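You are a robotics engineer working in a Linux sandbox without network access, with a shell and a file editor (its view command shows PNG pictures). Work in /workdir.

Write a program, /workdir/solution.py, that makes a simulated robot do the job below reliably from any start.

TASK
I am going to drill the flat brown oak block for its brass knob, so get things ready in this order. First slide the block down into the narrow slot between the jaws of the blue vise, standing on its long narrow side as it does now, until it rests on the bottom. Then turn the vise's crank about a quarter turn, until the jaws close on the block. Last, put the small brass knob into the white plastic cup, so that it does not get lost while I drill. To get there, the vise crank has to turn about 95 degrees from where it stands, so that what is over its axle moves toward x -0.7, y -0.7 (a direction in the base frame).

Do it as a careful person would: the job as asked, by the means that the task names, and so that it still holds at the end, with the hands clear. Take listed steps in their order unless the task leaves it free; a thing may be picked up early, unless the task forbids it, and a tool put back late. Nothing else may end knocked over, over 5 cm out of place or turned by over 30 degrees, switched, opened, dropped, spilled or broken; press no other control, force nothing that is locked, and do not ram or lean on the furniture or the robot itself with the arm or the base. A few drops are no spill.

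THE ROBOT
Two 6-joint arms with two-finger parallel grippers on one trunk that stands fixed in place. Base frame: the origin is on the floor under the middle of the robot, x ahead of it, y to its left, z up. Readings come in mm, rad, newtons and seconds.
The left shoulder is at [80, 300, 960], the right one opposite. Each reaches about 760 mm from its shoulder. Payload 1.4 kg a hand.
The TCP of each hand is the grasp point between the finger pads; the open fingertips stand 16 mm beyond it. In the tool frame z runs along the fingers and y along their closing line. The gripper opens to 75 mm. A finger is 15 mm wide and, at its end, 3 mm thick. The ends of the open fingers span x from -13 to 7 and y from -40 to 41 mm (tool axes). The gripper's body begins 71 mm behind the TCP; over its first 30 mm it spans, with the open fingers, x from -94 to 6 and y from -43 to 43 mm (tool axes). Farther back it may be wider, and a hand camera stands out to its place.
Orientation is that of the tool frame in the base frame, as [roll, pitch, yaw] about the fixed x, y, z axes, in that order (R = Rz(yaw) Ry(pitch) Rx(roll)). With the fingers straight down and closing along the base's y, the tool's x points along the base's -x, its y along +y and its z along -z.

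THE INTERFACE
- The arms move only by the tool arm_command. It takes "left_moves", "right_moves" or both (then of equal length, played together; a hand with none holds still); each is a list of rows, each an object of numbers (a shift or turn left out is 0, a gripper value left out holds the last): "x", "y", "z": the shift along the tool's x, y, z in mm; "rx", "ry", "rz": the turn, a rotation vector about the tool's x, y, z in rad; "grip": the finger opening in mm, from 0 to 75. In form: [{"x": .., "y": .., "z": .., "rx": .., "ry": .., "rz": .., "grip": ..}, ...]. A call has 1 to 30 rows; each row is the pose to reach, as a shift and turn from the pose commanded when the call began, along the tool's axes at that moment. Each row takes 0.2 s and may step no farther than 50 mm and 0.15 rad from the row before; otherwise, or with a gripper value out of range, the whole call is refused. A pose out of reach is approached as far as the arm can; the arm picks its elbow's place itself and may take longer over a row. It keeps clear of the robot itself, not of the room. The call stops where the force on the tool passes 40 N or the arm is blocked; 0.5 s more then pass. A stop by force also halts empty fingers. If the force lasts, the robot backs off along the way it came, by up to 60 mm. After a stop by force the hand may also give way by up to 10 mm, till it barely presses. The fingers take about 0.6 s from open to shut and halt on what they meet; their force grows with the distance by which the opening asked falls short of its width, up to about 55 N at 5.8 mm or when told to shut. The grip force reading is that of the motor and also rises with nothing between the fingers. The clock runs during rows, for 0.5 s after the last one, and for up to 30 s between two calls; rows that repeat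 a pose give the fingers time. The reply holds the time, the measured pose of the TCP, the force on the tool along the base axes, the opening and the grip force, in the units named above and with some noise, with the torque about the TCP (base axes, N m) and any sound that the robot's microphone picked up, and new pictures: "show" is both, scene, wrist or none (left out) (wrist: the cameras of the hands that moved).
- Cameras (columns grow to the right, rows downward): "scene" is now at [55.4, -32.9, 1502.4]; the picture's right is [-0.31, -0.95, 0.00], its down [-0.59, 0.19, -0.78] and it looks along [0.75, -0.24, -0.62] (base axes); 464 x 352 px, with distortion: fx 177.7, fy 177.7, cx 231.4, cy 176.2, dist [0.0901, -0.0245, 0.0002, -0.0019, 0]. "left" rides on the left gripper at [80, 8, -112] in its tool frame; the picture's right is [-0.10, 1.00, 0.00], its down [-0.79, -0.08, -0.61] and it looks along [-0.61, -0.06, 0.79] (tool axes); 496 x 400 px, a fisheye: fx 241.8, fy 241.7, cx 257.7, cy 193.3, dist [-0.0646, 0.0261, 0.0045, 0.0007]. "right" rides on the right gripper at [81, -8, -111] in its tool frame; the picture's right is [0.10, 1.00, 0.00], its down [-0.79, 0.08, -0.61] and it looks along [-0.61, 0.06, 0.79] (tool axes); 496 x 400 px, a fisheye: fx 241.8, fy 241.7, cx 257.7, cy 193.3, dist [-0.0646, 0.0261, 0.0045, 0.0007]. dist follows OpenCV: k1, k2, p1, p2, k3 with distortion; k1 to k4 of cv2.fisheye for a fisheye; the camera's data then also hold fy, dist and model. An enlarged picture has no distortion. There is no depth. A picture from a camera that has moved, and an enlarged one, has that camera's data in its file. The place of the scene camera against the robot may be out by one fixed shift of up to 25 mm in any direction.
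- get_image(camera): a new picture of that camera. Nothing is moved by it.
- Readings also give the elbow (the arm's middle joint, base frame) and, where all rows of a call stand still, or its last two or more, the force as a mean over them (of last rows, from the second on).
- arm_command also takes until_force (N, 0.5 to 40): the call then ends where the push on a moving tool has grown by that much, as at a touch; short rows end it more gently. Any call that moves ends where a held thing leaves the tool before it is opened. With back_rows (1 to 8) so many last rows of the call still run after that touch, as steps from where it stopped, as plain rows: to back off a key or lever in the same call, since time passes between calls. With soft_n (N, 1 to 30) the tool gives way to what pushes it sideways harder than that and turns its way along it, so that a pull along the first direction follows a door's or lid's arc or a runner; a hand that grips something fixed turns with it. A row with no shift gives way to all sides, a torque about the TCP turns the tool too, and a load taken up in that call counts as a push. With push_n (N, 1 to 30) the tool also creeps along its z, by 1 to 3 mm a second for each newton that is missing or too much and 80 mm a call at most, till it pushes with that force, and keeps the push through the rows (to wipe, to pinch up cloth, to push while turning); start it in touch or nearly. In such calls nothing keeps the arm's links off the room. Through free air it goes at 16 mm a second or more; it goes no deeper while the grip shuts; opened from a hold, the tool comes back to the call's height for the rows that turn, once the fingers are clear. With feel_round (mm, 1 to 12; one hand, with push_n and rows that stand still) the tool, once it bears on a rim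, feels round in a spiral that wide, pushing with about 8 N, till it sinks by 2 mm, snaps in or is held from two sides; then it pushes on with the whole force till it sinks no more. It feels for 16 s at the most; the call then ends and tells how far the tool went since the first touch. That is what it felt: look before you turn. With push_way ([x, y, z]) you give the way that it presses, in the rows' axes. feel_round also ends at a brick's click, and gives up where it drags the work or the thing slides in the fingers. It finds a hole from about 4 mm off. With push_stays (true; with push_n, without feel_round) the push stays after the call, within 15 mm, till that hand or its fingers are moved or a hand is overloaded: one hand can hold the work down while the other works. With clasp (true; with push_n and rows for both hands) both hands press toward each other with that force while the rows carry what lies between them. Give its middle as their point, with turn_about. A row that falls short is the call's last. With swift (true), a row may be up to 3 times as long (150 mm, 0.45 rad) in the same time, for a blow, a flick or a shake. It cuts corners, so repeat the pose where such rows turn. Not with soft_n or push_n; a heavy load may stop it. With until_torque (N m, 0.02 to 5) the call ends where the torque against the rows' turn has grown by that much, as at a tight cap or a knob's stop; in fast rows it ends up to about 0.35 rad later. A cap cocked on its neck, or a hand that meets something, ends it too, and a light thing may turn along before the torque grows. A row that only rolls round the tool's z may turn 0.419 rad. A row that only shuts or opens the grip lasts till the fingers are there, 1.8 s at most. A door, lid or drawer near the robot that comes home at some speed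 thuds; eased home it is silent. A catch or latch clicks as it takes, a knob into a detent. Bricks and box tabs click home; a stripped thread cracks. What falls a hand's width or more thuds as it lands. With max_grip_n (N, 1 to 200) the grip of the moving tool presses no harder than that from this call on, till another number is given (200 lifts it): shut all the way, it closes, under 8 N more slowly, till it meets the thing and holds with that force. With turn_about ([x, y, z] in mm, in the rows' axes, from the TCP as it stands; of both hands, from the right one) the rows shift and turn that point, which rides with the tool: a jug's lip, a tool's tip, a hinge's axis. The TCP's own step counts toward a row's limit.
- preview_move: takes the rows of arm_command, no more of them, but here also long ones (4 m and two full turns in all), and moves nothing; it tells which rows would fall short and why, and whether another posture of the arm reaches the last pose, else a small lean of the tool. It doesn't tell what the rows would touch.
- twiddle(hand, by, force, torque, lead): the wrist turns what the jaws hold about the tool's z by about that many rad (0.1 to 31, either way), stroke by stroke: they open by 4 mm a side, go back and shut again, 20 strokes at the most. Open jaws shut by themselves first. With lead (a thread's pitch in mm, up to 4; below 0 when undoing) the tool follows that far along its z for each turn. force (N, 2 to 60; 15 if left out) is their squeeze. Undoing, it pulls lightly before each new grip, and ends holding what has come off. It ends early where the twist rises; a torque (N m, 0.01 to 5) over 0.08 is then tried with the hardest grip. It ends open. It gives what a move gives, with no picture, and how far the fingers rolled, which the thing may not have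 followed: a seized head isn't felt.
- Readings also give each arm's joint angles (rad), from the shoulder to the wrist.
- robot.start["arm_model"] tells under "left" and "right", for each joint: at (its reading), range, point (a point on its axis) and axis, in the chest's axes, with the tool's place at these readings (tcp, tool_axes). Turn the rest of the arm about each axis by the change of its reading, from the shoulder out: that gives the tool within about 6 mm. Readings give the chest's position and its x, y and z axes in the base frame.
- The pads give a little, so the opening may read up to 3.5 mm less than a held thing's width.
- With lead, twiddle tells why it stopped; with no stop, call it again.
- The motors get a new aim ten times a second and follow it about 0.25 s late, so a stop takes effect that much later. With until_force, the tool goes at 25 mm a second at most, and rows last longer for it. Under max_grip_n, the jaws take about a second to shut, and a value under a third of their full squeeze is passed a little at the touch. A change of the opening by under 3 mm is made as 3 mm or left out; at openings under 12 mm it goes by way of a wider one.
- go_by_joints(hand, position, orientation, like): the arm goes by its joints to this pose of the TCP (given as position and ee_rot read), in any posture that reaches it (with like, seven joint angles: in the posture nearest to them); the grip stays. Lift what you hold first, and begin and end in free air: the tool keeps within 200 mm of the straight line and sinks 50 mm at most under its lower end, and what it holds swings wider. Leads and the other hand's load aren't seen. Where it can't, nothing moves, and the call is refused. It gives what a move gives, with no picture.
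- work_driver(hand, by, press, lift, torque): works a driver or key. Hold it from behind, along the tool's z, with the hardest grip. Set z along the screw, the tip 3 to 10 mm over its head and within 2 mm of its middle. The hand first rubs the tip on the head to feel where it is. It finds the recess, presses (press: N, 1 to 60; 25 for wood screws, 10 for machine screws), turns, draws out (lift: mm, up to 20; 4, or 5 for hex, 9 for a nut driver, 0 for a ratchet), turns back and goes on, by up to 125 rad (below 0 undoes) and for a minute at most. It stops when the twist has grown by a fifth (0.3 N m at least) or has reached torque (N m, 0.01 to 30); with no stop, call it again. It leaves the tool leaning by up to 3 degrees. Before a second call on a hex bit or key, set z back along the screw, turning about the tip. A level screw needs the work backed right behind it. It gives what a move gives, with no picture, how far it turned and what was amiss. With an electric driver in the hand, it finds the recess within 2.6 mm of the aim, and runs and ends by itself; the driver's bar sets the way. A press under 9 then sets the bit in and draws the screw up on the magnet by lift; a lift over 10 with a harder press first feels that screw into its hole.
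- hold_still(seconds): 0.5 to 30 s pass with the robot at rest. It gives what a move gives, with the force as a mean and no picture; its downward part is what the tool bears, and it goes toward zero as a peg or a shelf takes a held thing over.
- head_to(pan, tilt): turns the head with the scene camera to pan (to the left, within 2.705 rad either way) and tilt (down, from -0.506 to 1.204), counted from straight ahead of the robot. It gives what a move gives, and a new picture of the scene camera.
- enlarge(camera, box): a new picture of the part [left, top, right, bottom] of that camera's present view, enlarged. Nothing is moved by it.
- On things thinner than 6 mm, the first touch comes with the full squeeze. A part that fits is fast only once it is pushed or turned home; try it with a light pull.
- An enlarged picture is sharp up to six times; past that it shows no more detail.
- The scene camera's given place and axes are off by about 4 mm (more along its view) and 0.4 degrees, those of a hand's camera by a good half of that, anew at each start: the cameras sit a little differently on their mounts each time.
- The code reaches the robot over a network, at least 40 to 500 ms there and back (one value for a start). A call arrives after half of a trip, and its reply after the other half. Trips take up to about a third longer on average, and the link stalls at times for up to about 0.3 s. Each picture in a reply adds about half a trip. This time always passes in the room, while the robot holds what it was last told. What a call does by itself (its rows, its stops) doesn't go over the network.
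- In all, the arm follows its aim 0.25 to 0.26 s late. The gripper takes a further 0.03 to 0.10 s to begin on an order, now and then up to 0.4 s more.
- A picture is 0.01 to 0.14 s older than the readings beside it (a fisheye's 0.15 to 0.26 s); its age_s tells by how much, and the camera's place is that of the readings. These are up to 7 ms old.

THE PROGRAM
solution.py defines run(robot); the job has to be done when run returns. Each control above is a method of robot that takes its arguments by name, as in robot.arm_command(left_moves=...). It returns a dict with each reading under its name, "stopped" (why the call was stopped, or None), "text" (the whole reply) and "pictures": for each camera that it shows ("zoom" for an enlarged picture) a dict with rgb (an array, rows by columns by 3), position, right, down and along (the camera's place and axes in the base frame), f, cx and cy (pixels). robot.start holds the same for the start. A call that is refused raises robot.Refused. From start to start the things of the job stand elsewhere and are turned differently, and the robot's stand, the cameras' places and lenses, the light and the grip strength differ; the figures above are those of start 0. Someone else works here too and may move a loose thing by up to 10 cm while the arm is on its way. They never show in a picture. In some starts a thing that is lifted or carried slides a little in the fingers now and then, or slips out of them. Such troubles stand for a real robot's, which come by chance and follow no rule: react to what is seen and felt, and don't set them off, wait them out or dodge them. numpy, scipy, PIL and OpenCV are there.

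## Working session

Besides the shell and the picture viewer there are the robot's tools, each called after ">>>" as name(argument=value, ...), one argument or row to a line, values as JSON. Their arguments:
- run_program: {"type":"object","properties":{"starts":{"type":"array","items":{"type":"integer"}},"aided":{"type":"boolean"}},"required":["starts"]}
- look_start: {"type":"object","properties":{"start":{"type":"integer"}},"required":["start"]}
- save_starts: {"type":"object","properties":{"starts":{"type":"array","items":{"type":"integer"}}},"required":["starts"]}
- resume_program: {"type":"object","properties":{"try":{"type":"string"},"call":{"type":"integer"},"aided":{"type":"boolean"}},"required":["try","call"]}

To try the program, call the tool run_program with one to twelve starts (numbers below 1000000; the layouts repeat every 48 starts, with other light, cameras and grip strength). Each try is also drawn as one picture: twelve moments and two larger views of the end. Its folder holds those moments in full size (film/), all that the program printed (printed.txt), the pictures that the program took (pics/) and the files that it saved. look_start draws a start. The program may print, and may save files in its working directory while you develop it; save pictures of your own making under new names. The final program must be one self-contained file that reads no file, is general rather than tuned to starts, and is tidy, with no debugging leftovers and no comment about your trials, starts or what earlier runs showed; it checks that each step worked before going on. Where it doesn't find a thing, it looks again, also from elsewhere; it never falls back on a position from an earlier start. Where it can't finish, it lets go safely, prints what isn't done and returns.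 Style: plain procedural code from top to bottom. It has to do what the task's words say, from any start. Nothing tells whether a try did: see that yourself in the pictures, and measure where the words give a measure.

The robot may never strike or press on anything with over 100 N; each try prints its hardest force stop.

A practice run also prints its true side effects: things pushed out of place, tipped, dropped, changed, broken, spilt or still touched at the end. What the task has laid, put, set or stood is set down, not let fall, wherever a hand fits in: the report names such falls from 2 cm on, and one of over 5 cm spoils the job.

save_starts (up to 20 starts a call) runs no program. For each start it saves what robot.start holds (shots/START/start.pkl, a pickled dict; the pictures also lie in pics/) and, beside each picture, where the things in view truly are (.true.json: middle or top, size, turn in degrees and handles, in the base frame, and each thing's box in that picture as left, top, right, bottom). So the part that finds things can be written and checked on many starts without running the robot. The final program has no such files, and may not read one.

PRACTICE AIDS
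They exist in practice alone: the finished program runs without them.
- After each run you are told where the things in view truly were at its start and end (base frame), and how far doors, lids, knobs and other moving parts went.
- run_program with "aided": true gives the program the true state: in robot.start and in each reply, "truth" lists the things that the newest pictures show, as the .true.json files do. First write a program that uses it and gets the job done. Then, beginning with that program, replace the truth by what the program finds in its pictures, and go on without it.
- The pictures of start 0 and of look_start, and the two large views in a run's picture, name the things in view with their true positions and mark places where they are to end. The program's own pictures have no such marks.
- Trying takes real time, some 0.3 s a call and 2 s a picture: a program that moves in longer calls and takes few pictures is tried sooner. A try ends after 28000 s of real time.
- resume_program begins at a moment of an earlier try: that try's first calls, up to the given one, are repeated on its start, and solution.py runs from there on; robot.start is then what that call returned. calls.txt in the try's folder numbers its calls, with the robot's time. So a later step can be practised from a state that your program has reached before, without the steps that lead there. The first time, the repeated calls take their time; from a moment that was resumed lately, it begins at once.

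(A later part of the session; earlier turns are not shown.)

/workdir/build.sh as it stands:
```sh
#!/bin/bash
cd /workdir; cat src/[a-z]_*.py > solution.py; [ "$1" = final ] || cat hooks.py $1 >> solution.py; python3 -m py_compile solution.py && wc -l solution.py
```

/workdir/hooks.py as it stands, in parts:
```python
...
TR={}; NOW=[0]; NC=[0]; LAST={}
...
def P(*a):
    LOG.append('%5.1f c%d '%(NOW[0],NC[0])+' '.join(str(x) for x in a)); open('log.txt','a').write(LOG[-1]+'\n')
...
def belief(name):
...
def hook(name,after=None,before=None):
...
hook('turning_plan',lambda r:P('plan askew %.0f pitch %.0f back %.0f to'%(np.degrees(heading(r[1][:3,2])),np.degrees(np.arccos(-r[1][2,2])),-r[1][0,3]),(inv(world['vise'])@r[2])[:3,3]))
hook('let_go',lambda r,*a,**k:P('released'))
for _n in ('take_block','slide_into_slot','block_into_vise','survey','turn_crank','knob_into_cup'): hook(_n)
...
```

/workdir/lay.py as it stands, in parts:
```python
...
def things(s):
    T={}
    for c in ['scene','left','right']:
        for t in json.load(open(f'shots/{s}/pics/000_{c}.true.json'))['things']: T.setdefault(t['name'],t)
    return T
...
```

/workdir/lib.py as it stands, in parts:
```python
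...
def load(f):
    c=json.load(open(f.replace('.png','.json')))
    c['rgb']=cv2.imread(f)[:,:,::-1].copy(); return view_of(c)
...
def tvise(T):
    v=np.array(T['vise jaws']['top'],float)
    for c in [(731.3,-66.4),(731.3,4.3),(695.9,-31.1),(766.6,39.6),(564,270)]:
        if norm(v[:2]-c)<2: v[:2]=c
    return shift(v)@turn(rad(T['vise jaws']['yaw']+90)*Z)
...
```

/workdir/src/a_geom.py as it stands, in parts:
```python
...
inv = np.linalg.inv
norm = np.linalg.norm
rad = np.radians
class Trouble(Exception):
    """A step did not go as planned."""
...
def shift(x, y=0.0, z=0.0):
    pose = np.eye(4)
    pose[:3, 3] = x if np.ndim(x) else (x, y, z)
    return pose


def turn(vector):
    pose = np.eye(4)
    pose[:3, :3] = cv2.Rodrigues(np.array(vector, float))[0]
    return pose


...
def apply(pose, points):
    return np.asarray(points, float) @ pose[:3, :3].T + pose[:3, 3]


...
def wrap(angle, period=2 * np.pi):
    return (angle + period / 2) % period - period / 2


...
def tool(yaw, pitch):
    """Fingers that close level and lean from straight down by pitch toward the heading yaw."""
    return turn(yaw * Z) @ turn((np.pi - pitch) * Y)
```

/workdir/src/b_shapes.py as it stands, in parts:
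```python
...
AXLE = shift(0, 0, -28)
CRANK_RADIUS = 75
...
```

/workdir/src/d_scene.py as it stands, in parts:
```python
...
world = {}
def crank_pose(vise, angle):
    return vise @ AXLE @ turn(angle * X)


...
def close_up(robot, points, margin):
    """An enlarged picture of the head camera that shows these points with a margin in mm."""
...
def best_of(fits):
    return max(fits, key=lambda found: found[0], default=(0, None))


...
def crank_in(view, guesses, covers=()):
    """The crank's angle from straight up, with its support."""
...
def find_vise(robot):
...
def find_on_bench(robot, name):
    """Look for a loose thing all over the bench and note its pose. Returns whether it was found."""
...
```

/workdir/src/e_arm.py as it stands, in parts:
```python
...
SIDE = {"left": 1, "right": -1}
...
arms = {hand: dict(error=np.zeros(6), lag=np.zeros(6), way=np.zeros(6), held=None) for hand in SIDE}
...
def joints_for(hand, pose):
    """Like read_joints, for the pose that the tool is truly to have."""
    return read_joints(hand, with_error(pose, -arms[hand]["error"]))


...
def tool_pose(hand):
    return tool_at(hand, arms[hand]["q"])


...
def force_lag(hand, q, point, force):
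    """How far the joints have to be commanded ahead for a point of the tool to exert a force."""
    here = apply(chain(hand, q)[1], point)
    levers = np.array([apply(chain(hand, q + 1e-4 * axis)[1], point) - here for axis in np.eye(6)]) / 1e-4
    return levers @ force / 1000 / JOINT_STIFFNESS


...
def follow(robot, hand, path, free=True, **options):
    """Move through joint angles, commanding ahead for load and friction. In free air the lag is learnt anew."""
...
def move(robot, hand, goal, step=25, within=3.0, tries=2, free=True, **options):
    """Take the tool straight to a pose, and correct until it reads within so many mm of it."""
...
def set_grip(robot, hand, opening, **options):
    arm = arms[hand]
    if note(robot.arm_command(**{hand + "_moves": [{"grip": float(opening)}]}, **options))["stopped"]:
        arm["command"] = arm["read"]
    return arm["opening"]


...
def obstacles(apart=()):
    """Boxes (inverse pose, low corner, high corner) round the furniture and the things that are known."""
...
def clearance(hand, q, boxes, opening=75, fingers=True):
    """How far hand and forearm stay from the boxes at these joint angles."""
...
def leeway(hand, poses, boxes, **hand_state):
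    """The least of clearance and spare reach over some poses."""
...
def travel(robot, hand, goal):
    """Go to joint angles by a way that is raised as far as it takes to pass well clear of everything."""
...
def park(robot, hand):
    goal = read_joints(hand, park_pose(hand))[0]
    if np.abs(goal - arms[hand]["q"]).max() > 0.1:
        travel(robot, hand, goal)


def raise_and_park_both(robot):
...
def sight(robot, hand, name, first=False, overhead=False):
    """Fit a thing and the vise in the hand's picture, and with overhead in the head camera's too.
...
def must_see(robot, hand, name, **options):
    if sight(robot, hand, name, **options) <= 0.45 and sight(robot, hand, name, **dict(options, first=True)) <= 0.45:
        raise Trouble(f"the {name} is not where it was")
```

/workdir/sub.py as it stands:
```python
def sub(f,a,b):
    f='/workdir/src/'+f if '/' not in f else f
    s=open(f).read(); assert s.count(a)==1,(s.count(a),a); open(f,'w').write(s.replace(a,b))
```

View /workdir/runs/020_start9/film.png

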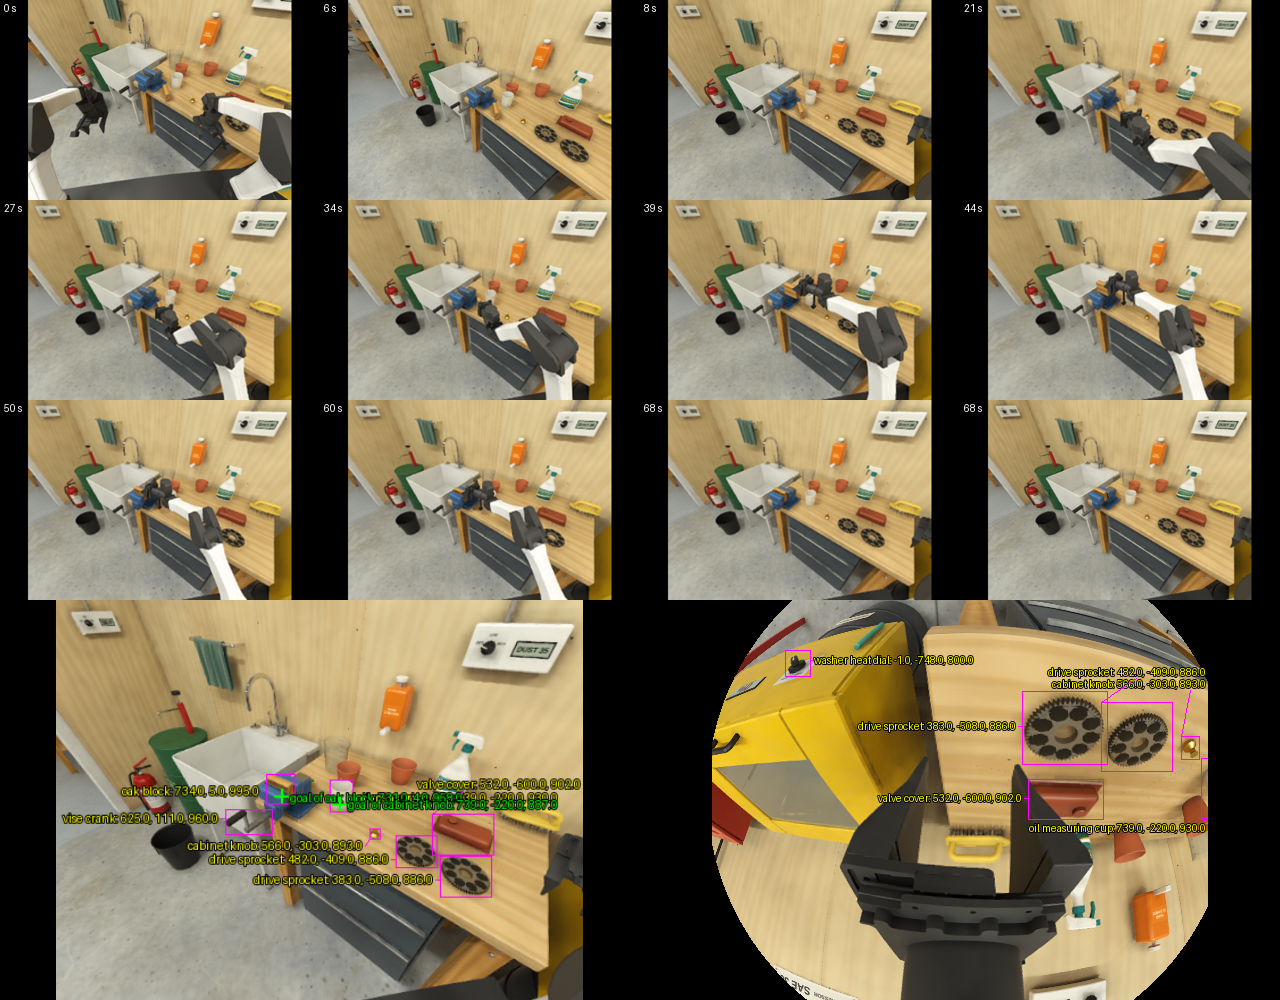

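```bash
cd /workdir && cat > t6.py <<'E'
from lib import *
from lay import things
for s in (0,1,3,10,4):
    T=things(s); world.clear(); V=world['vise']=tvise(T); print(s,V[:3,3],{k:v for k,v in T.get('vise crank',{}).items() if k in('axis','now','range','goal','to')})
    boxes=obstacles()
    for hand in SIDE:
      for pitch in (90,75,60,45):
        out=[]
        for yaw in (0,):
          for roll in (-70,-45,-25,0,20):
            g=shift(-197,0,75)@turn(rad(roll)*X)@tool(rad(yaw),rad(pitch))
            ps=[crank_pose(V,a)@g for a in rad(np.linspace(0,100,6))]+[shift(V[:3,0]*-60)@crank_pose(V,a)@g for a in rad((0,100))]
            out.append('%4.0f/%4.0f/%3.0f'%(min(joints_for(hand,p)[1] for p in ps),min(clearance(hand,joints_for(hand,p)[0],boxes,opening=45) for p in ps),np.degrees(max(joints_for(hand,p)[0][2] for p in ps))))
        print('  ',hand,pitch,' '.join(out))
E
python3 t6.py; python3 - <<'E'
import json
for t in json.load(open('/workdir/shots/0/pics/000_scene.true.json'))['things']:
    if 'vise' in t['name']: print(t)
E
```

```text
0 [731.3 -66.4 958. ] {'axis': [0.71, -0.71, 0.0], 'now': 0.0}
   left 90   19/  35/139    9/  43/140   -0/  51/140  -11/  60/139  -18/  53/138
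   left 75   74/  34/135   56/  40/138   22/  48/139  -20/  58/137  -47/  50/134
   left 60   40/  33/125   50/  38/130   51/  45/133  -21/  55/130  -64/  47/125
   left 45  -24/  32/110  -24/  36/118   -9/  43/123  -19/  53/120  -77/  45/112
   right 90 -231/ 118/ 14 -225/ 113/ 14 -226/ 116/ 14 -226/ 120/ 14 -226/ 117/ 14
   right 75 -268/  38/ 46 -248/  41/ 81 -221/  48/ 94 -175/  58/ 95 -131/  50/ 94
   right 60 -299/  37/ 64 -270/  39/ 95 -231/  45/106 -164/  55/107 -101/  47/106
   right 45 -323/  36/ 69 -289/  38/101 -242/  43/114 -163/  52/115  -89/  45/114
1 [731.3   4.3 958. ] {'axis': [0.71, -0.71, 0.0], 'now': 0.0}
   left 90   11/  35/144   -1/  43/146  -12/  51/146  -24/  60/145  -31/  53/144
   left 75   51/  34/141   47/  40/146    8/  48/147  -38/  58/145  -66/  50/141
   left 60   22/  33/133   47/  38/140   34/  45/143  -41/  55/141  -85/  47/134
   left 45  -52/  32/120  -30/  36/130   -6/  43/135  -39/  53/133  -96/  45/124
   right 90 -289/ 131/ 14 -281/ 132/ 14 -269/ 132/ 14 -252/ 132/ 14 -237/ 132/ 14
   right 75 -325/  91/ 14 -306/  44/ 30 -281/  49/ 67 -238/  58/ 71 -200/  51/ 70
   right 60 -354/  49/ 14 -326/  42/ 71 -288/  46/ 88 -224/  55/ 89 -162/  48/ 88
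   right 45 -376/  36/ 31 -342/  38/ 83 -296/  43/ 98 -218/  53/100 -144/  46/ 98
3 [695.9 -31.1 958. ] {'axis': [0.71, -0.71, 0.0], 'now': 0.0}
   left 90    1/  35/150  -11/  43/151  -22/  51/151  -36/  60/150  -44/  53/149
   left 75   62/  34/146   41/  40/150    2/  48/151  -46/  58/148  -75/  50/145
   left 60   30/  33/137   65/  38/143   33/  45/145  -47/  55/143  -93/  47/136
   left 45   -1/  32/123    7/  36/131   25/  43/136  -44/  53/133 -105/  45/124
   right 90 -241/ 122/ 14 -232/ 118/ 14 -226/ 121/ 14 -226/ 121/ 14 -226/ 120/ 14
   right 75 -276/  51/ 14 -258/  44/ 63 -233/  49/ 86 -193/  58/ 90 -156/  50/ 88
   right 60 -305/  37/ 55 -278/  39/ 91 -241/  45/104 -179/  55/106 -118/  48/105
   right 45 -326/  36/ 66 -294/  38/100 -249/  43/114 -172/  53/115 -100/  45/114
10 [766.6  39.6 958. ] {'axis': [0.71, -0.71, 0.0], 'now': 0.0}
   left 90   22/  35/137   11/  43/139    1/  51/139  -10/  60/139  -16/  53/137
   left 75   41/  34/135   55/  40/140   17/  48/142  -27/  58/140  -54/  50/136
   left 60   11/  33/127    9/  38/136   26/  45/139  -33/  55/137  -74/  47/130
   left 45 -103/  32/115  -70/  36/127  -40/  43/133  -31/  53/130  -85/  45/121
   right 90 -338/ 125/ 14 -329/ 126/ 14 -318/ 126/ 14 -300/ 127/ 14 -285/ 127/ 14
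   right 75 -374/ 127/ 14 -354/  81/ 14 -328/  52/ 35 -284/  59/ 42 -244/  53/ 40
   right 60 -403/  94/ 14 -374/  42/ 42 -335/  46/ 67 -270/  55/ 69 -207/  48/ 67
   right 45 -425/  75/ 14 -390/  41/ 61 -343/  44/ 80 -264/  53/ 82 -189/  46/ 81
4 [564. 270. 958.] {'axis': [1.0, 0.0, 0.0], 'now': 0.0}
   left 90  -73/  35/182  -87/  43/178 -104/  51/176 -127/  60/174 -147/  53/175
   left 75   60/  34/175   34/  40/167    3/  48/167 -127/  58/162 -191/  50/161
   left 60   61/  33/165   31/  38/154    4/  45/149 -198/  55/147 -219/  47/147
   left 45   34/  32/149   48/  36/140   13/  43/136 -204/  53/133 -241/  45/131
   right 90  -20/  35/ 97  -13/  43/101   -2/  51/103    6/  60/102   -8/  53/100
   right 75 -187/  34/ 96 -140/  40/109  -95/  48/114  -37/  50/113  -21/  50/109
   right 60 -243/  35/ 94 -195/  38/113 -145/  45/121  -75/  50/119  -48/  47/115
   right 45 -282/  35/ 90 -239/  36/114 -187/  43/124 -108/  53/122  -63/  45/116
{'name': 'vise jaws', 'top': [731.0, -66.0, 958.0], 'size': [100.0, 42.0], 'yaw': -135.0}
{'name': 'vise crank', 'centre': [625.0, 40.0, 960.0], 'handles': [[590.0, 74.0, 1005.0]], 'moves': 'turns', 'axis': [0.71, -0.71, 0.0], 'pivot': [679.0, -14.0, 930.0], 'now': 0.0, 'shut_open': [0.0, 360.0], 'box': [157, 191, 190, 210]}
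{'name': 'vise jaw', 'centre': [700.0, -35.0, 968.0], 'moves': 'slides', 'axis': [0.71, -0.71, 0.0], 'now': 0.0, 'shut_open': [0.0, 42.0], 'box': [178, 168, 204, 197]}
```

```bash
cd /workdir && cat > src/g_crank.py <<'E'

# ---------------------------------------------------------------- the crank

CRANK_TURN = rad(95)
CRANK_DRAG = 4.0
HANDLE = shift(-196, 0, CRANK_RADIUS)


def look_at_crank(robot):
    """Note the crank's pose as the head camera sees it, and return its angle from straight up."""
    view = close_up(robot, apply(world["vise"], [(-190, -90, -110), (-190, 90, 60)]), 50)
    support, angle = crank_in(view, rad(np.arange(-180, 180, 30)))
    if support < 0.6:
        raise Trouble("the crank is not to be seen")
    world["crank"] = crank_pose(world["vise"], angle)
    return wrap(angle)


def angle_of(pose):
    """How far round the crank's axle a pose lies from straight above it."""
    _, y, z = (inv(world["vise"] @ AXLE) @ pose)[:3, 3]
    return np.arctan2(-y, z)


def crank_grip(start, end):
    """The left tool's pose on the crank, fingers along the handle, that the arm can keep through the turn."""
    boxes = obstacles(["crank"])
    grips = []
    for pitch, roll in itertools.product(rad((75, 60)), rad((-45, -30, -60))):
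        grip = HANDLE @ turn(roll * X) @ tool(0, pitch)
        poses = [crank_pose(world["vise"], angle) @ grip for angle in np.linspace(start, end, 5)]
        poses += [poses[0] @ shift(0, 0, -60), poses[-1] @ shift(0, 0, -60)]
        fold = max(joints_for("left", pose)[0][2] for pose in poses)
        grips.append((min(leeway("left", poses, boxes, opening=50), 200 * (2.85 - fold), 30), grip))
    return best_of(grips)[1]


def reach_for_handle(robot, grip):
    set_grip(robot, "left", 60)
    travel(robot, "left", joints_for("left", world["crank"] @ grip @ shift(0, 0, -95))[0])
    must_see(robot, "left", "crank", first=True)
    move(robot, "left", world["crank"] @ grip @ shift(0, 0, -50))
    must_see(robot, "left", "crank")
    for _ in range(3):
        move(robot, "left", world["crank"] @ grip, step=12, within=1.2, tries=3)
        must_see(robot, "left", "crank")
        if norm((inv(world["crank"] @ grip) @ tool_pose("left"))[:3, 3]) < 2:
            break


def sweep(robot, grip, goal, step):
    """Lead the left hand round the axle to an angle, leaning into the crank's drag."""
    arm = arms["left"]
    start = angle_of(tool_pose("left"))
    path = []
    for angle in np.linspace(start, goal, int(abs(goal - start) / step) + 2)[1:]:
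        crank = crank_pose(world["vise"], angle)
        q = joints_for("left", crank @ grip)[0]
        path.append(q + force_lag("left", q, (0, 0, 0), -np.sign(goal - start) * CRANK_DRAG * crank[:3, 1]))
    follow(robot, "left", path, free=False)


def turn_crank(robot, goal):
    start = look_at_crank(robot)
    grip = crank_grip(start, goal)
    reach_for_handle(robot, grip)
    set_grip(robot, "left", 0, max_grip_n=200)
    grip = inv(crank_pose(world["vise"], angle_of(tool_pose("left")))) @ tool_pose("left")
    for _ in range(8):
        here = angle_of(tool_pose("left"))
        if abs(goal - here) < rad(2):
            break
        sweep(robot, grip, here + np.clip(goal - here, -rad(22), rad(22)), rad(0.8))
    move(robot, "left", tool_pose("left"), tries=1, free=False)
    set_grip(robot, "left", 50)
    world["crank"] = crank_pose(world["vise"], angle_of(tool_pose("left")))
    move(robot, "left", shift(-70 * world["vise"][:3, 0]) @ tool_pose("left"), step=12, tries=1)
    park(robot, "left")
    look_at_crank(robot)
E
cat > src/z_run.py <<'E'


def survey(robot):
    find_vise(robot)
    angle = look_at_crank(robot)
    for name in ("cup", "knob"):
        find_on_bench(robot, name)
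    return angle


def run(robot):
    raise_and_park_both(robot)
    angle = survey(robot)
    turn_crank(robot, angle + CRANK_TURN)
E
python3 - <<'E'
import sys; sys.path.insert(0,'/workdir')
from sub import sub
sub('/workdir/hooks.py',"hook('let_go'","""hook('look_at_crank',lambda r,robot:P('crank',belief('crank')))
def jawlog(robot):
    out=[]
    for i in range(2):
        close_up(robot,world['vise'][:3,3],200); out.append(TR.get('vise jaw',{}).get('now'))
    return 'true %s jaw %s'%(TR.get('vise crank',{}).get('now'),out)
hook('sweep',lambda r,robot,grip,goal,*a,**k:P('sweep to %.0f read %.1f'%(np.degrees(goal),np.degrees(angle_of(tool_pose('left')))),'F',(inv(world['vise'])[:3,:3]@arms['left']['force']).round(),'w',arms['left']['opening'],jawlog(robot) if TR else ''))
hook('let_go'""")
E
./build.sh
```

```text
1119 solution.py
```

>>> run_program(
  starts=[9,0,4],
  aided=true,
)

```text
start 9: the program ran to its end; ended at 44 s after 33 calls; force stops 1, the hardest at 49 N; side effects: vise screw is still touched; vise screw does not stay where it was left; picture: runs/021_start9/film.png
truly, at the start (base frame, mm): oak block middle [630.0, -124.0, 917.0], turned 5.0 degrees; vise jaws top [731.0, 4.0, 958.0], turned -135.0 degrees; vise crank middle [625.0, 111.0, 960.0], turned to 0.0 degrees (shut 0.0, open 360.0); cabinet knob middle [566.0, -303.0, 893.0], turned 139.0 degrees; oil measuring cup middle [739.0, -220.0, 930.0], turned 46.0 degrees; drive sprocket middle [482.0, -409.0, 886.0], turned 45.0 degrees; drive sprocket middle [383.0, -508.0, 886.0], turned 45.0 degrees; rag cabinet top drawer middle [631.0, -349.0, 713.0], slid to -0.0 (shut 0.0, open 392.0); valve cover middle [532.0, -600.0, 902.0], turned 45.0 degrees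; vise jaw middle [700.0, 36.0, 968.0], slid to 0.0 (shut 0.0, open 42.0)
truly, at the end (base frame, mm): oak block middle [630.0, -124.0, 917.0], turned 5.0 degrees; vise crank middle [609.0, 93.0, 948.0], turned to 53.7 degrees (shut 0.0, open 360.0); cabinet knob middle [566.0, -303.0, 893.0], turned 139.0 degrees; oil measuring cup middle [739.0, -220.0, 930.0], turned 46.0 degrees; vise jaw middle [701.0, 35.0, 968.0], slid to 1.5 (shut 0.0, open 42.0); drive sprocket middle [383.0, -508.0, 886.0], turned 45.0 degrees; drive sprocket middle [482.0, -409.0, 886.0], turned 45.0 degrees; valve cover middle [532.0, -600.0, 902.0], turned 45.0 degrees; sponge middle [887.0, -80.0, 896.0]; washer heat dial middle [-1.0, -748.0, 800.0], turned to -0.0 degrees (shut 0.0, open 80.0)
truly, parts that move: vise crank turns from 0 (shut) to 360 (open) degrees: 0 at the start, 0 to 53.8 on the way, 53.7 at the end; rag cabinet top drawer slides from 0 (shut) to 392 (open) mm: -0 at the start, -0 to -0 on the way, -0 at the end; vise jaw slides from 0 (shut) to 42 (open) mm: 0 at the start, 0 to 1.5 on the way, 1.5 at the end; washer heat dial turns from 0 (shut) to 80 (open) degrees: -0 at the start, -0 to -0 on the way, -0 at the end
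*options)
    ~~~~^^^^^^^^^^^^^^^^^^^^^^^^^^^^^^^^^^
  File "solution.py", line 583, in send
    raise Trouble(stopped)
<run_path>.Trouble: stopped in row 9 (left hand): the force on the tool passed its limit at 49 N (the readings are from after the stop); the commanded pose is now the measured one

t 44 calls 33  43.7 c33 STOP stopped in row 9 (left hand): the force on the tool passed its limit at 49 N (the readings are from after the ;  43.7 c33 TROUBLE in sweep stopped in row 9 (left hand): the force on the tool passed its limit at 49 N (th

start 0: the program ran to its end; ended at 73 s after 58 calls; force stops 0; side effects: none; picture: runs/021_start0/film.png
truly, at the start (base frame, mm): oak block middle [625.0, -195.0, 917.0], turned -123.0 degrees; vise jaws top [731.0, -66.0, 958.0], turned -135.0 degrees; vise crank middle [625.0, 40.0, 960.0], turned to 0.0 degrees (shut 0.0, open 360.0); cabinet knob middle [595.0, -343.0, 893.0], turned 73.0 degrees; oil measuring cup middle [728.0, -378.0, 930.0], turned 27.0 degrees; drive sprocket middle [508.0, -454.0, 886.0], turned 45.0 degrees; drive sprocket middle [409.0, -553.0, 886.0], turned 45.0 degrees; rag cabinet top drawer middle [631.0, -419.0, 713.0], slid to -0.0 (shut 0.0, open 392.0); valve cover middle [557.0, -645.0, 902.0], turned 45.0 degrees; vise jaw middle [700.0, -35.0, 968.0], slid to 0.0 (shut 0.0, open 42.0)
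truly, at the end (base frame, mm): oak block middle [625.0, -195.0, 917.0], turned -123.0 degrees; vise crank middle [604.0, 18.0, 928.0], turned to 94.8 degrees (shut 0.0, open 360.0); cabinet knob middle [595.0, -343.0, 893.0], turned 73.0 degrees; oil measuring cup middle [728.0, -378.0, 930.0], turned 27.0 degrees; drive sprocket middle [409.0, -553.0, 886.0], turned 45.0 degrees; drive sprocket middle [508.0, -454.0, 886.0], turned 45.0 degrees; valve cover middle [557.0, -645.0, 902.0], turned 45.0 degrees; washer heat dial middle [-1.0, -819.0, 800.0], turned to -0.0 degrees (shut 0.0, open 80.0)
truly, parts that move: vise crank turns from 0 (shut) to 360 (open) degrees: 0 at the start, -0.2 to 94.8 on the way, 94.8 at the end; rag cabinet top drawer slides from 0 (shut) to 392 (open) mm: -0 at the start, -0 to -0 on the way, -0 at the end; vise jaw slides from 0 (shut) to 42 (open) mm: 0 at the start, 0 to 1.2 on the way, 1.1 at the end; washer heat dial turns from 0 (shut) to 80 (open) degrees: -0 at the start, -0 to -0 on the way, -0 at the end
t 72 calls 58

start 4: the program ran to its end; ended at 44 s after 34 calls; force stops 1, the hardest at 48 N; side effects: vise screw is still touched; picture: runs/021_start4/film.png
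truly, at the start (base frame, mm): oak block middle [590.0, 99.0, 917.0], turned 167.0 degrees; vise jaws top [564.0, 270.0, 958.0], turned -90.0 degrees; vise crank middle [413.0, 270.0, 960.0], turned to 0.0 degrees (shut 0.0, open 360.0); cabinet knob middle [678.0, -190.0, 893.0], turned -132.0 degrees; oil measuring cup middle [662.0, -76.0, 930.0], turned -163.0 degrees; vise jaw middle [519.0, 270.0, 968.0], slid to 0.0 (shut 0.0, open 42.0); drive sprocket middle [680.0, -326.0, 886.0], turned 90.0 degrees; drive sprocket middle [680.0, -466.0, 886.0], turned 90.0 degrees
truly, at the end (base frame, mm): oak block middle [590.0, 99.0, 917.0], turned 167.0 degrees; vise crank middle [414.0, 241.0, 938.0], turned to 74.5 degrees (shut 0.0, open 360.0); cabinet knob middle [678.0, -190.0, 893.0], turned -132.0 degrees; oil measuring cup middle [662.0, -76.0, 930.0], turned -163.0 degrees; vise jaw middle [520.0, 270.0, 968.0], slid to 0.3 (shut 0.0, open 42.0); sponge middle [734.0, 321.0, 896.0]
truly, parts that move: vise crank turns from 0 (shut) to 360 (open) degrees: 0 at the start, 0 to 75 on the way, 74.5 at the end; vise jaw slides from 0 (shut) to 42 (open) mm: 0 at the start, 0 to 0.7 on the way, 0.3 at the end
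options)
    ~~~~^^^^^^^^^^^^^^^^^^^^^^^^^^^^^^^^^^
  File "solution.py", line 583, in send
    raise Trouble(stopped)
<run_path>.Trouble: stopped in row 15 (left hand): the force on the tool passed its limit at 48 N (the readings are from after the stop); the commanded pose is now the measured one

t 44 calls 34  43.6 c34 STOP stopped in row 15 (left hand): the force on the tool passed its limit at 48 N (the readings are from after the;  43.6 c34 TROUBLE in sweep stopped in row 15 (left hand): the force on the tool passed its limit at 48 N (t
```

```bash
cd /workdir && for s in 9 0 4; do echo == $s; grep -v '^  *File\|^    \|Trace' runs/021_start$s/log.txt | cut -c1-190 | tail -n +4; done; grep -rl "does not stay" runs | head
```

```text
== 9
  8.3 c13 crank angle -0.0 true 0.0 jaw 0.0
 13.0 c14 grip 60 -> 60.0
 16.8 c15 travel left [-1. -4. -4. 13.  2. -6.]
 16.8 c16 sight crank sup 0.83 0.94 d [14.3  7.9 -6.9] err [14.3  7.9 -6.9] [-0.7  5.1  0.9] angle 1.1 true 0.0 jaw 0.0
 18.4 c17   move [-244.    7.   56.] miss [ 0.3 -0.9 -0. ] 0.5 lag [-4.  1. -7.  7. -7. -7.] F [3. 0. 2.]
 18.4 c18 sight crank sup 0.98 0.93 d [ 2.5  0.6 -0.4] err [16.8  8.5 -7.4] [-0.1  5.3  0.7] angle 0.7 true 0.0 jaw 0.0
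 22.7 c21   move [-196.   -1.   47.] miss [0.3 1.5 2. ] 0.5 lag [-0. -5.  4. -0.  2. -2.] F [-4.  0. -2.]
 22.7 c22 sight crank sup 0.99 0.88 d [ 3.2  1.1 -1.4] err [20.   9.6 -8.7] [0.3 5.6 0.3] angle 0.3 true 0.0 jaw 0.0
 25.1 c24   move [-196.   -0.   47.] miss [-0.4 -1.1  0.1] 0.3 lag [ 0. -7.  1. -9.  1.  3.] F [2. 1. 0.]
 25.1 c25 sight crank sup 0.99 0.77 d [ 1.   0.1 -0.4] err [20.9  9.8 -9.2] [0.5 5.8 0.4] angle 0.1 true 0.0 jaw 0.0
 26.9 c26 grip 0 -> 20.2
 33.3 c29 sweep to 22 read 24.3 F [4. 6. 3.] w 20.2 true 22.1 jaw [0.5, 0.5]
 40.4 c32 sweep to 46 read 47.5 F [4. 4. 1.] w 20.2 true 46.7 jaw [0.5, 0.5]
 43.7 c33 STOP stopped in row 9 (left hand): the force on the tool passed its limit at 49 N (the readings are from after the 
 43.7 c33 TROUBLE in sweep stopped in row 9 (left hand): the force on the tool passed its limit at 49 N (th
 43.7 c33 ^^^^^^^^^^^^^^^^^^^^^^^^^
<run_path>.Trouble: stopped in row 9 (left hand): the force on the tool passed its limit at 49 N (the readings are from after the stop); the commanded pose is now the measured one

 43.7 c33 end
== 0
  7.9 c13 crank angle 0.4 true 0.0 jaw 0.0
 11.0 c14 grip 60 -> 60.0
 15.5 c15 travel left [-2.  3. -4. -9.  2.  6.]
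 15.5 c16 sight crank sup 0.97 0.90 d [ -7.7 -12.5   9.6] err [ -7.7 -12.5   9.6] [ 1.  -3.7  0.4] angle 0.0 true 0.0 jaw 0.0
 16.9 c17   move [-244.    9.   56.] miss [-0.3  1.3 -0.4] 0.4 lag [-1.  3. -8. -3. -3.  1.] F [-7.  0. -0.]
 16.9 c18 sight crank sup 0.96 0.92 d [-1.  -0.1  1. ] err [ -8.7 -12.6  10.6] [ 1.  -4.   0.4] angle 0.3 true 0.0 jaw 0.0
 19.6 c20   move [-196.   -0.   47.] miss [-0.5 -0.5 -0.8] 0.4 lag [-2.  4. -4. -5. -1. -3.] F [-3.  1.  1.]
 19.6 c21 sight crank sup 0.99 0.90 d [ 1.5 -1.4 -0.3] err [ -7.2 -14.   10.3] [ 0.9 -4.   0.2] angle 0.0 true 0.0 jaw 0.0
 21.7 c23   move [-196.   -0.   47.] miss [ 0.3  0.  -0.6] 0.5 lag [-3. -4. -5. -7. -6.  0.] F [-1. -1. -3.]
 21.7 c24 sight crank sup 0.99 0.92 d [ 0.2 -0.8 -0.9] err [ -7.  -14.8   9.5] [ 0.9 -3.7  0.1] angle 0.1 true 0.0 jaw 0.0
 24.5 c27   move [-196.   -0.   47.] miss [-1.1  0.7 -1.6] 0.1 lag [ 2. -6. -8. -2. -3.  2.] F [-1.  1. -2.]
 24.5 c28 sight crank sup 0.99 0.84 d [0.  0.5 0.1] err [ -7.  -14.2   9.6] [ 0.8 -3.6  0.1] angle 0.1 true 0.0 jaw 0.0
 26.1 c29 grip 0 -> 20.2
 32.4 c32 sweep to 23 read 24.0 F [-0.  4.  2.] w 20.2 true 21.6 jaw [0.4, 0.4]
 39.0 c35 sweep to 46 read 45.9 F [2. 5. 2.] w 20.2 true 44.8 jaw [0.4, 0.4]
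 45.7 c38 sweep to 68 read 67.1 F [1. 3. 4.] w 20.2 true 67.2 jaw [0.8, 0.8]
 52.4 c41 sweep to 89 read 86.0 F [-0.  2.  5.] w 20.2 true 87.8 jaw [1.2, 1.2]
 55.9 c44 sweep to 95 read 92.9 F [-1.  1.  4.] w 20.2 true 94.2 jaw [1.2, 1.2]
 57.8 c47 sweep to 95 read 92.9 F [1. 1. 5.] w 20.2 true 94.3 jaw [1.2, 1.2]
 59.6 c50 sweep to 95 read 92.7 F [2. 1. 4.] w 20.2 true 94.5 jaw [1.2, 1.2]
 61.5 c53 sweep to 95 read 92.8 F [2. 0. 5.] w 20.2 true 94.7 jaw [1.1, 1.1]
 63.0 c54   move [-195.  -77.  -32.] miss [ 0.6 -0.5  2.3] 0.4 lag [ 2. -6. -8. -2. -3.  2.] F [ 3. -1. -1.]
 64.0 c55 grip 50 -> 50.2
 65.9 c56   move [-265.  -77.  -31.] miss [ 1.4 -0.3  3.9] 0.3 lag [  1.   3.  -2. -14.  -0.  -0.] F [ 3. -2. -3.]
 72.4 c57 travel left [-0.  2.  1. 12. -6.  1.]
 72.4 c58 crank angle 95.0 true 94.8 jaw 1.1
 72.4 c58 end
== 4
  7.5 c13 crank angle 0.6 true 0.0 jaw 0.0
 10.3 c14 grip 60 -> 60.1
 13.9 c15 travel left [  8.   0.  10. -15.   6.  13.]
 13.9 c16 sight crank sup 0.63 0.89 d [ -0.2 -20.1   5.1] err [ -0.2 -20.1   5.1] [ 0.8 -1.5  0.2] angle -0.5 true 0.0 jaw 0.0
 15.9 c18   move [-239.   19.   65.] miss [2.5 1.9 1. ] 0.5 lag [ 5. -9.  9. -9.  0.  7.] F [-1. -1. -3.]
 15.9 c19 sight crank sup 0.96 0.87 d [-1.5 -2.6 -0.3] err [ -1.7 -22.7   4.8] [ 0.6 -1.5 -0.1] angle -0.3 true 0.0 jaw 0.0
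 19.3 c22   move [-196.    1.   47.] miss [-1.1 -2.  -0.9] 0.2 lag [ -2.  -1.  -0. -11.  -4.   0.] F [1. 2. 3.]
 19.3 c23 sight crank sup 0.98 0.85 d [0.1 0.6 1.8] err [ -1.6 -22.1   6.5] [ 0.8 -1.6  0. ] angle -0.6 true 0.0 jaw 0.0
 20.7 c24 grip 0 -> 20.2
 26.9 c27 sweep to 22 read 22.3 F [-1.  5. -1.] w 20.2 true 21.7 jaw [0.4, 0.4]
 33.4 c30 sweep to 44 read 43.4 F [-6.  5.  1.] w 20.2 true 43.5 jaw [0.5, 0.5]
 39.9 c33 sweep to 65 read 65.0 F [-4.  5.  2.] w 20.2 true 65.0 jaw [0.7, 0.7]
 43.6 c34 STOP stopped in row 15 (left hand): the force on the tool passed its limit at 48 N (the readings are from after the
 43.6 c34 TROUBLE in sweep stopped in row 15 (left hand): the force on the tool passed its limit at 48 N (t
 43.6 c34 ^^^^^^^^^^^^^^^^^^^^^^^^
<run_path>.Trouble: stopped in row 15 (left hand): the force on the tool passed its limit at 48 N (the readings are from after the stop); the commanded pose is now the measured one

 43.6 c34 end
```

```bash
cd /workdir && cat e13.py | cut -c1-220; echo; cat e14.py | cut -c1-220; for d in runs/017_* runs/018_* runs/015_*; do echo "== $d"; cat $d/printed.txt | cut -c1-150 | head -12; done | head -130
```

```text
def run(robot):
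    gj(robot,'left',[230,520,1050.],tool(0.9,0.3))
    gj(robot,'right',[230,-520,1050.],tool(-0.9,0.3))
    v=np.array([731.3,4.3,958]); n=np.array([1,-1,0])/2**.5; a=np.cross(Z,n)
    c=robot.head_to(pan=-0.25,tilt=0.7)['pictures']['scene']
    zoom(robot,'scene',c,v-300*a+100*n-78*Z,80); zoom(robot,'scene',c,v-100*a-30*n-78*Z,38); zoom(robot,'scene',c,v-130*n,38)
    for p,R in [([480,-60,1250],tool(1.3,1.57,-0.0)),([480,-100,1200],tool(1.4,1.57,-0.9)),([480,-100,1200],tool(1.4,1.57,0.7))]:
        r=gj(robot,'right',p,R); zoom(robot,'scene',c,np.array(p)-110*R[:,2],70)
    h='right'
    for p,R in [(v-170*a+40*Z,tool(0.6,1.0)),(v-200*a-100*n+60*Z,tool(0.3,1.1)),(v-100*a+80*Z,tool(0.78,1.4)),(v-110*a+30*Z,tool(0.78,1.5))]:
        r=gj(robot,h,p,R); robot.get_image(camera=h)
    gj(robot,'right',[230,-520,1050.],tool(-0.9,0.3)); h='left'
    for p,R in [(v-300*n+120*Z,tool(-0.6,1.0)),(v-270*n+47*Z,tool(-0.785,1.5)),(v-250*n+47*Z,tool(-0.785,1.57,-0.4)),(v-150*n+150*Z+100*a,tool(-0.5,0.9))]:
        r=gj(robot,h,p,R); robot.get_image(camera=h)

def rep(*a): pass
def zoomf(robot,c,P,f):
    return zoom(robot,'scene',c,P,max(39,232*c['f']/f))
def run(robot):
    gj(robot,'left',[230,520,1050.],tool(0.9,0.3))
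    gj(robot,'right',[230,-520,1050.],tool(-0.9,0.3))
    T=truth(robot.start); v=np.array(T['vise jaws']['top']); y=np.radians(T['vise jaws']['yaw']+180); a=np.array([np.cos(y),np.sin(y),0]); n=np.cross(a,Z)
    m=v-150*a
    r=robot.head_to(pan=float(np.arctan2(m[1],m[0]-50)),tilt=0.7); c=r['pictures']['scene']; T.update(truth(r))
    zoomf(robot,c,v-40*n,800)
    zoomf(robot,c,v-320*a+120*n-60*Z,520)
    for k in ('oak block','cabinet knob','oil measuring cup'): zoomf(robot,c,T[k]['centre'],1200)
    json.dump(T,open('truth.json','w'))
== runs/017_start0
VAR deg/row 1.0 axial 0
aim 25 read 27 F [7. 2. 2.] 21.4 
aim 50 read 71 F [-26.  16.  10.] 20.3 
aim 75 read 72 F [ 4. -3. -6.] 20.3 stopped in row 3 (left hand): the force on the tool passed i
     crank 71.8 jaw 1.1
== runs/017_start1
VAR deg/row 4.0 axial 0
aim 28 read 27 F [6. 3. 2.] 21.2 
aim 56 read 65 F [ 22. -10.   1.] 20.9 
aim 84 read 69 F [12. -5. -0.] 20.2 stopped in row 2 (left hand): the force on the tool passed i
     crank 66.0 jaw 4.4
== runs/017_start2
VAR deg/row 1.0 axial 6
aim 25 read 25 F [2. 6. 4.] 21.8 
aim 50 read 51 F [-2.  5.  4.] 21.8 
aim 75 read 78 F [-1.  4.  3.] 21.8 
aim 100 read 104 F [-2.  3.  3.] 21.8 
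     crank 99.4 jaw 1.3
== runs/017_start3
VAR deg/row 1.0 axial -6
aim 25 read 24 F [ 8. -2.  4.] 21.2 
aim 50 read 47 F [6. 0. 3.] 21.2 
aim 75 read 70 F [ 2. -1.  6.] 21.2 
aim 100 read 96 F [ 1. -1.  8.] 21.2 
     crank 103.1 jaw 1.5
== runs/017_start5
VAR deg/row 4.0 axial 6
aim 28 read 34 F [-0.  6.  3.] 20.3 
aim 56 read 65 F [2. 1. 0.] 20.3 
aim 84 read 84 F [ 0.  0. -1.] 0.0 stopped in row 3 (left hand): the held thing left the tool; 
     crank 69.5 jaw 4.6
== runs/017_start6
VAR deg/row 4.0 axial -6
aim 28 read 27 F [14. -3.  1.] 21.4 
aim 56 read 54 F [19. -6.  1.] 21.2 
aim 84 read 81 F [18. -6.  3.] 21.1 
aim 112 read 114 F [15. -8.  7.] 21.0 
     crank 114.8 jaw 1.4
== runs/017_start8
VAR deg/row 0.4 axial 0
aim 101 read 98 F [1. 1. 5.] 21.3 
     crank 102.8 jaw 1.4
== runs/017_start9
VAR deg/row 8 axial 0
aim 32 read 30 F [18. -5. -0.] 20.7 
aim 64 read 55 F [ 8. -1.  4.] 20.6 
aim 96 read 124 F [ 16. -13.  -3.] 19.0 stopped in row 4 (left hand): the force on the tool passed i
     crank 114.4 jaw 7.8
== runs/018_start9
  1.4 gj l [ 232  523 1052] e [2 3 2] dq [ 0 -8 13  3  1 15] F [3 4 4] w 75.0 0 
  3.0 gj r [ 231 -521 1046] e [ 1 -1 -4] dq [ -4 -10  -7   8 -11 -13] F [-1  1 -4] w 75.0 0 
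  7.3 gj r [ 479  -61 1251] e [-1 -1  1] dq [ 0 11 -7  2 -9  1] F [2 0 2] w 75.0 0 
  8.9 gj r [ 482  -98 1199] e [ 2  2 -1] dq [ -5  -5   9 -13  -9   1] F [6 1 3] w 75.0 0 
 10.8 gj r [ 477  -98 1200] e [-3  2  0] dq [ -4  12 -12   1  -6   6] F [-7  1 -4] w 75.0 0 
 12.5 gj r [ 610 -118  998] e [-1 -2  0] dq [ 4  4 -3 -6  1 -4] F [-2 -1 -3] w 75.0 0 
 14.1 gj r [ 521  -65 1016] e [ 2  2 -2] dq [  2 -13  13  -6   6   6] F [6 3 1] w 75.0 0 
 15.8 gj r [ 658  -67 1040] e [-3  0  2] dq [ -1  10  -4 -15   0  -6] F [-12  -3  -2] w 75.0 0 
 17.3 gj r [654 -71 996] e [0 3 8] dq [ -6  10  11 -11  -5   8] F [4 3 2] w 75.0 0 
 19.3 gj r [ 231 -520 1046] e [ 1  0 -4] dq [  0 -10  -6   5   1  -6] F [ 3 -2  1] w 75.0 0 
 20.9 gj l [ 517  216 1078] e [-2  0  0] dq [ -3  12 -12   5 -11 -13] F [-7  0 -4] w 75.0 0 
 22.7 gj l [ 543  195 1013] e [2 0 8] dq [ -2   8  17 -15  -1   7] F [2 1 2] w 75.0 0 
== runs/015_start0
  1.4 gj r [ 230 -521 1046] e [ 0 -1 -4] dq [ -2 -12  -6   5  -6  -4] F [ 2 -2  0] w 75.0 0 
  2.8 gj l [ 231  522 1045] e [ 1  2 -5] dq [  0 -14  -6   8  -7 -10] F [ 2  1 -1] w 75.0 0 
  5.7 gj l [ 546  136 1041] e [0 0 9] dq [-1 12  8 -7 -3  3] F [-3  0  1] w 75.0 0 
  7.0  l [581  71 997] e [-4  2  2] dq [  3  16 -15  -6   6  10] F [-8  1 -1] w 75.0 0 
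  7.8  l [ 587   69 1003] e [-2  2  2] dq [ 4 11 -8 -5  9  7] F [0 1 0] w 75.0 0 
  9.0  l [ 590   72 1000] e [ 1  5 -1] dq [  6   6  -8  -5 -14   9] F [-2  0 -1] w 27.2 1 
 10.7  l [567  54 983] e [16 16 -3] dq [ 22 -15   5  22 -47  10] F [ 8 -1 -1] w 27.4 1 
     F 3 aim 20 read 23.3 rad 60     crank 24.8 jaw 1.2
 12.5  l [547  40 960] e [12 13 -4] dq [ 19 -17  12   2 -38   4] F [4 1 0] w 27.4 1 
     F 3 aim 40 read 57.0 rad 58     crank 52.3 jaw 2.9
 13.9  l [536  30 950] e [10  9 13] dq [ 14  11  13   9 -31   3] F [ 6 -2  0] w 27.2 1 
     F 3 aim 60 read 71.0 rad 67     crank 69.0 jaw 3.9
== runs/015_start1
  1.5 gj r [ 231 -520 1045] e [ 1  0 -5] dq [ -5 -12  -6   1  -4   4] F [-1  2 -3] w 74.9 0 
  3.0 gj l [ 232  524 1051] e [2 4 1] dq [ 0 -7  8 10 -2  8] F [3 2 3] w 74.9 0 
  5.9 gj l [ 545  206 1039] e [-1 -1  7] dq [-3 17 -1 -1 -8 -2] F [-2 -1  0] w 74.9 0 
  7.3  l [582 142 998] e [-4  1  2] dq [  2  14 -10 -13   2   5] F [-7  0 -1] w 74.9 0 
  8.2  l [ 587  140 1004] e [-2  2  3] dq [  5   9  -2 -14   4   9] F [-8  1 -1] w 74.9 0 
  9.6  l [ 587  140 1004] e [-2  2  3] dq [  5  11  -2 -14   6  11] F [-4  1  0] w 27.4 0 
 11.5  l [567 123 983] e [14 15 -4] dq [ 20 -22  15  18 -43  -4] F [10  1 -2] w 27.7 2 
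     F 3 aim 20 read 24.4 rad 60     crank 13.9 jaw -0.0
 13.4  l [545 109 959] e [ 9 12 -5] dq [ 16 -19  12   2 -40  -5] F [ 8 -1 -1] w 27.4 0 
     F 3 aim 40 read 58.3 rad 59     crank 47.2 jaw 0.7
 15.2  l [536 107 940] e [11 17  3] dq [ 23  -8   9  13 -53  -4] F [10 -1 -2] w 27.7 1 
     F 3 aim 60 read 78.5 rad 59     crank 71.2 jaw 1.0
== runs/015_start3
  1.4 gj r [ 230 -520 1045] e [ 0  0 -5] dq [-2 -8 -9  7 -2 -1] F [-1  2 -4] w 75.0 0 
  2.8 gj l [ 232  523 1050] e [2 3 0] dq [ 0 -8  6  8  0  8] F [2 2 2] w 75.0 0 
  5.3 gj l [ 512  171 1041] e [ 1 -1  9] dq [-3 14  8  4 -7  0] F [-2 -1  1] w 75.0 0 
  6.5  l [544 107 994] e [-5  2  1] dq [  3  20 -25   5   2   3] F [-8  2  0] w 75.0 0 
  7.3  l [ 553  105 1004] e [-2  3  2] dq [  6  12 -10  -1   9   7] F [-5  1 -1] w 75.0 0 
  8.3  l [ 552  103 1006] e [-3  1  4] dq [  5  12 -10   1  18   3] F [-4  1 -1] w 27.6 0 
  9.9  l [531  90 984] e [14 15 -3] dq [ 26 -16   5  23 -34   5] F [6 0 0] w 27.8 1 
     F 3 aim 20 read 23.5 rad 61     crank 10.7 jaw -0.0
 11.4  l [512  76 962] e [11 14 -2] dq [ 22 -12   6   8 -40  -4] F [ 9  0 -1] w 27.6 2 
     F 3 aim 40 read 53.9 rad 59     crank 42.1 jaw 0.7
 12.7  l [502  69 948] e [11 13 10] dq [ 24   7  15   5 -36  -4] F [2 3 4] w 27.6 1 
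     F 3 aim 60 read 71.0 rad 63     crank 65.8 jaw 4.1
== runs/015_start9
  1.4 gj r [ 231 -520 1045] e [ 1  0 -5] dq [ -5 -10 -13  10  -9 -10] F [ 3 -1  0] w 75.0 0 
  3.0 gj l [ 234  524 1054] e [4 4 4] dq [-5 -8 20  7 -4 13] F [1 2 3] w 75.0 0 
  5.9 gj l [ 540  206 1028] e [-6 -1 -4] dq [ -3  19 -35   6 -11 -12] F [-6 -1 -2] w 75.0 0 
  7.3  l [ 590  141 1009] e [-1  1  3] dq [ 2  9 -8  1  4  0] F [-7  0 -2] w 75.0 0 
  8.2  l [ 590  140 1005] e [3 2 4] dq [ 5 -3 14 -3  4  1] F [7 0 2] w 75.0 0 
  9.6  l [ 586  135 1007] e [-1 -4  6] dq [ 0 -1 12 -1 27 -5] F [-1  0  1] w 27.0 0 
 11.4  l [565 123 982] e [13 14 -5] dq [ 20 -20  13  16 -36   2] F [ 6  1 -2] w 27.4 2 
     F 3 aim 20 read 25.8 rad 60     crank 9.3 jaw 0.0
 13.3  l [546 111 959] e [10 14 -5] dq [ 21 -20  12   2 -37  -8] F [ 3  2 -1] w 27.2 1 
     F 3 aim 40 read 57.4 rad 57     crank 41.7 jaw -0.0
 15.1  l [541 111 941] e [16 21  4] dq [ 30 -13  18  16 -64 -10] F [6 0 0] w 27.0 0 
     F 3 aim 60 read 75.8 rad 53     crank 72.7 jaw -0.0
```

```bash
cd /workdir && cat > e20.py <<'E'

def sw(robot,grip,goal,step,axial=0,drag=4,ramp=0):
    start=angle_of(tool_pose('left')); path=[]
    angs=np.linspace(start,goal,int(abs(goal-start)/step)+2)[1:]
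    for i,angle in enumerate(angs):
        crank=crank_pose(world['vise'],angle); q=joints_for('left',crank@grip)[0]; k=min(1,(i+1)/ramp) if ramp else 1
        path.append(q+force_lag('left',q,(0,0,0),k*(-np.sign(goal-start)*drag*crank[:3,1]+axial*crank[:3,0])))
    follow(robot,'left',path,free=False)
def tr(robot):
    close_up(robot,world['vise'][:3,3],200); return TR['vise crank']['now'],TR['vise jaw']['now']
def trial(robot,g0,name,force=200,step=0.8,axial=0,yaw=0,pitch=0,drag=4):
    g=g0@turn(rad(yaw)*X)@turn(rad(pitch)*Y)
    world['crank']=crank_pose(world['vise'],rad(tr(robot)[0]))
    for _ in range(2):
        move(robot,'left',world['crank']@g,step=12,within=1.5,tries=2); sight(robot,'left','crank')
    w=set_grip(robot,'left',0,max_grip_n=force)
    grip=inv(crank_pose(world['vise'],angle_of(tool_pose('left'))))@tool_pose('left'); out=[]; res='quiet'; lag=arms['left']['lag'].copy()
    try:
        for i,goal in enumerate((24,48,72,95)):
            sw(robot,grip,rad(goal),rad(step),axial,drag,ramp=0 if i else 6); out.append('%.0f:%.1f'%tr(robot))
    except Trouble as e:
        res='STOP '+str(e).split('limit at')[-1][:6]; out.append('%.0f:%.1f'%tr(robot)); arms['left']['lag']=lag
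    F=(inv(world['vise'])[:3,:3]@arms['left']['force']).round()
    try:
        move(robot,'left',tool_pose('left'),tries=1,free=False)
    except Trouble: res+=' STOP2'
    set_grip(robot,'left',30,max_grip_n=200)
    after=[tr(robot) for _ in range(3)]
    if max(a[1] for a in after)-min(a[1] for a in after)>0.15 or after[0][1]>2: 
        robot.hold_still(seconds=10); after.append(tr(robot)); res+=' CHATTER'
    open('res.txt','a').write('%-14s w %.1f %s F %s %s | %s\n'%(name,w,' '.join(out),F,res,' '.join('%.1f:%.1f'%a for a in after)))
    for k in range(3):
        try: sw(robot,g0,rad(-2),rad(4),0,4)
        except Trouble: arms['left']['lag']=lag
        if tr(robot)[0]<4: break
    move(robot,'left',tool_pose('left'),tries=1,free=False)
    set_grip(robot,'left',55)
VARS=[('pull8',dict(axial=-8)),('push8',dict(axial=8)),('g20',dict(force=20)),('g20pull8',dict(force=20,axial=-8)),('pull16',dict(axial=-16)),
 ('yaw10',dict(yaw=10)),('pull8fast',dict(axial=-8,step=3)),('slow',dict(step=0.35))]
def _run(robot):
    raise_and_park_both(robot); find_vise(robot); look_at_crank(robot)
    g0=crank_grip(0,CRANK_TURN); reach_for_handle(robot,g0)
    for name,k in VARS: trial(robot,g0,name,**k)
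    move(robot,'left',shift(-70*world['vise'][:3,0])@tool_pose('left'),tries=1)
E
./build.sh e20.py
```

```text
1163 solution.py
```

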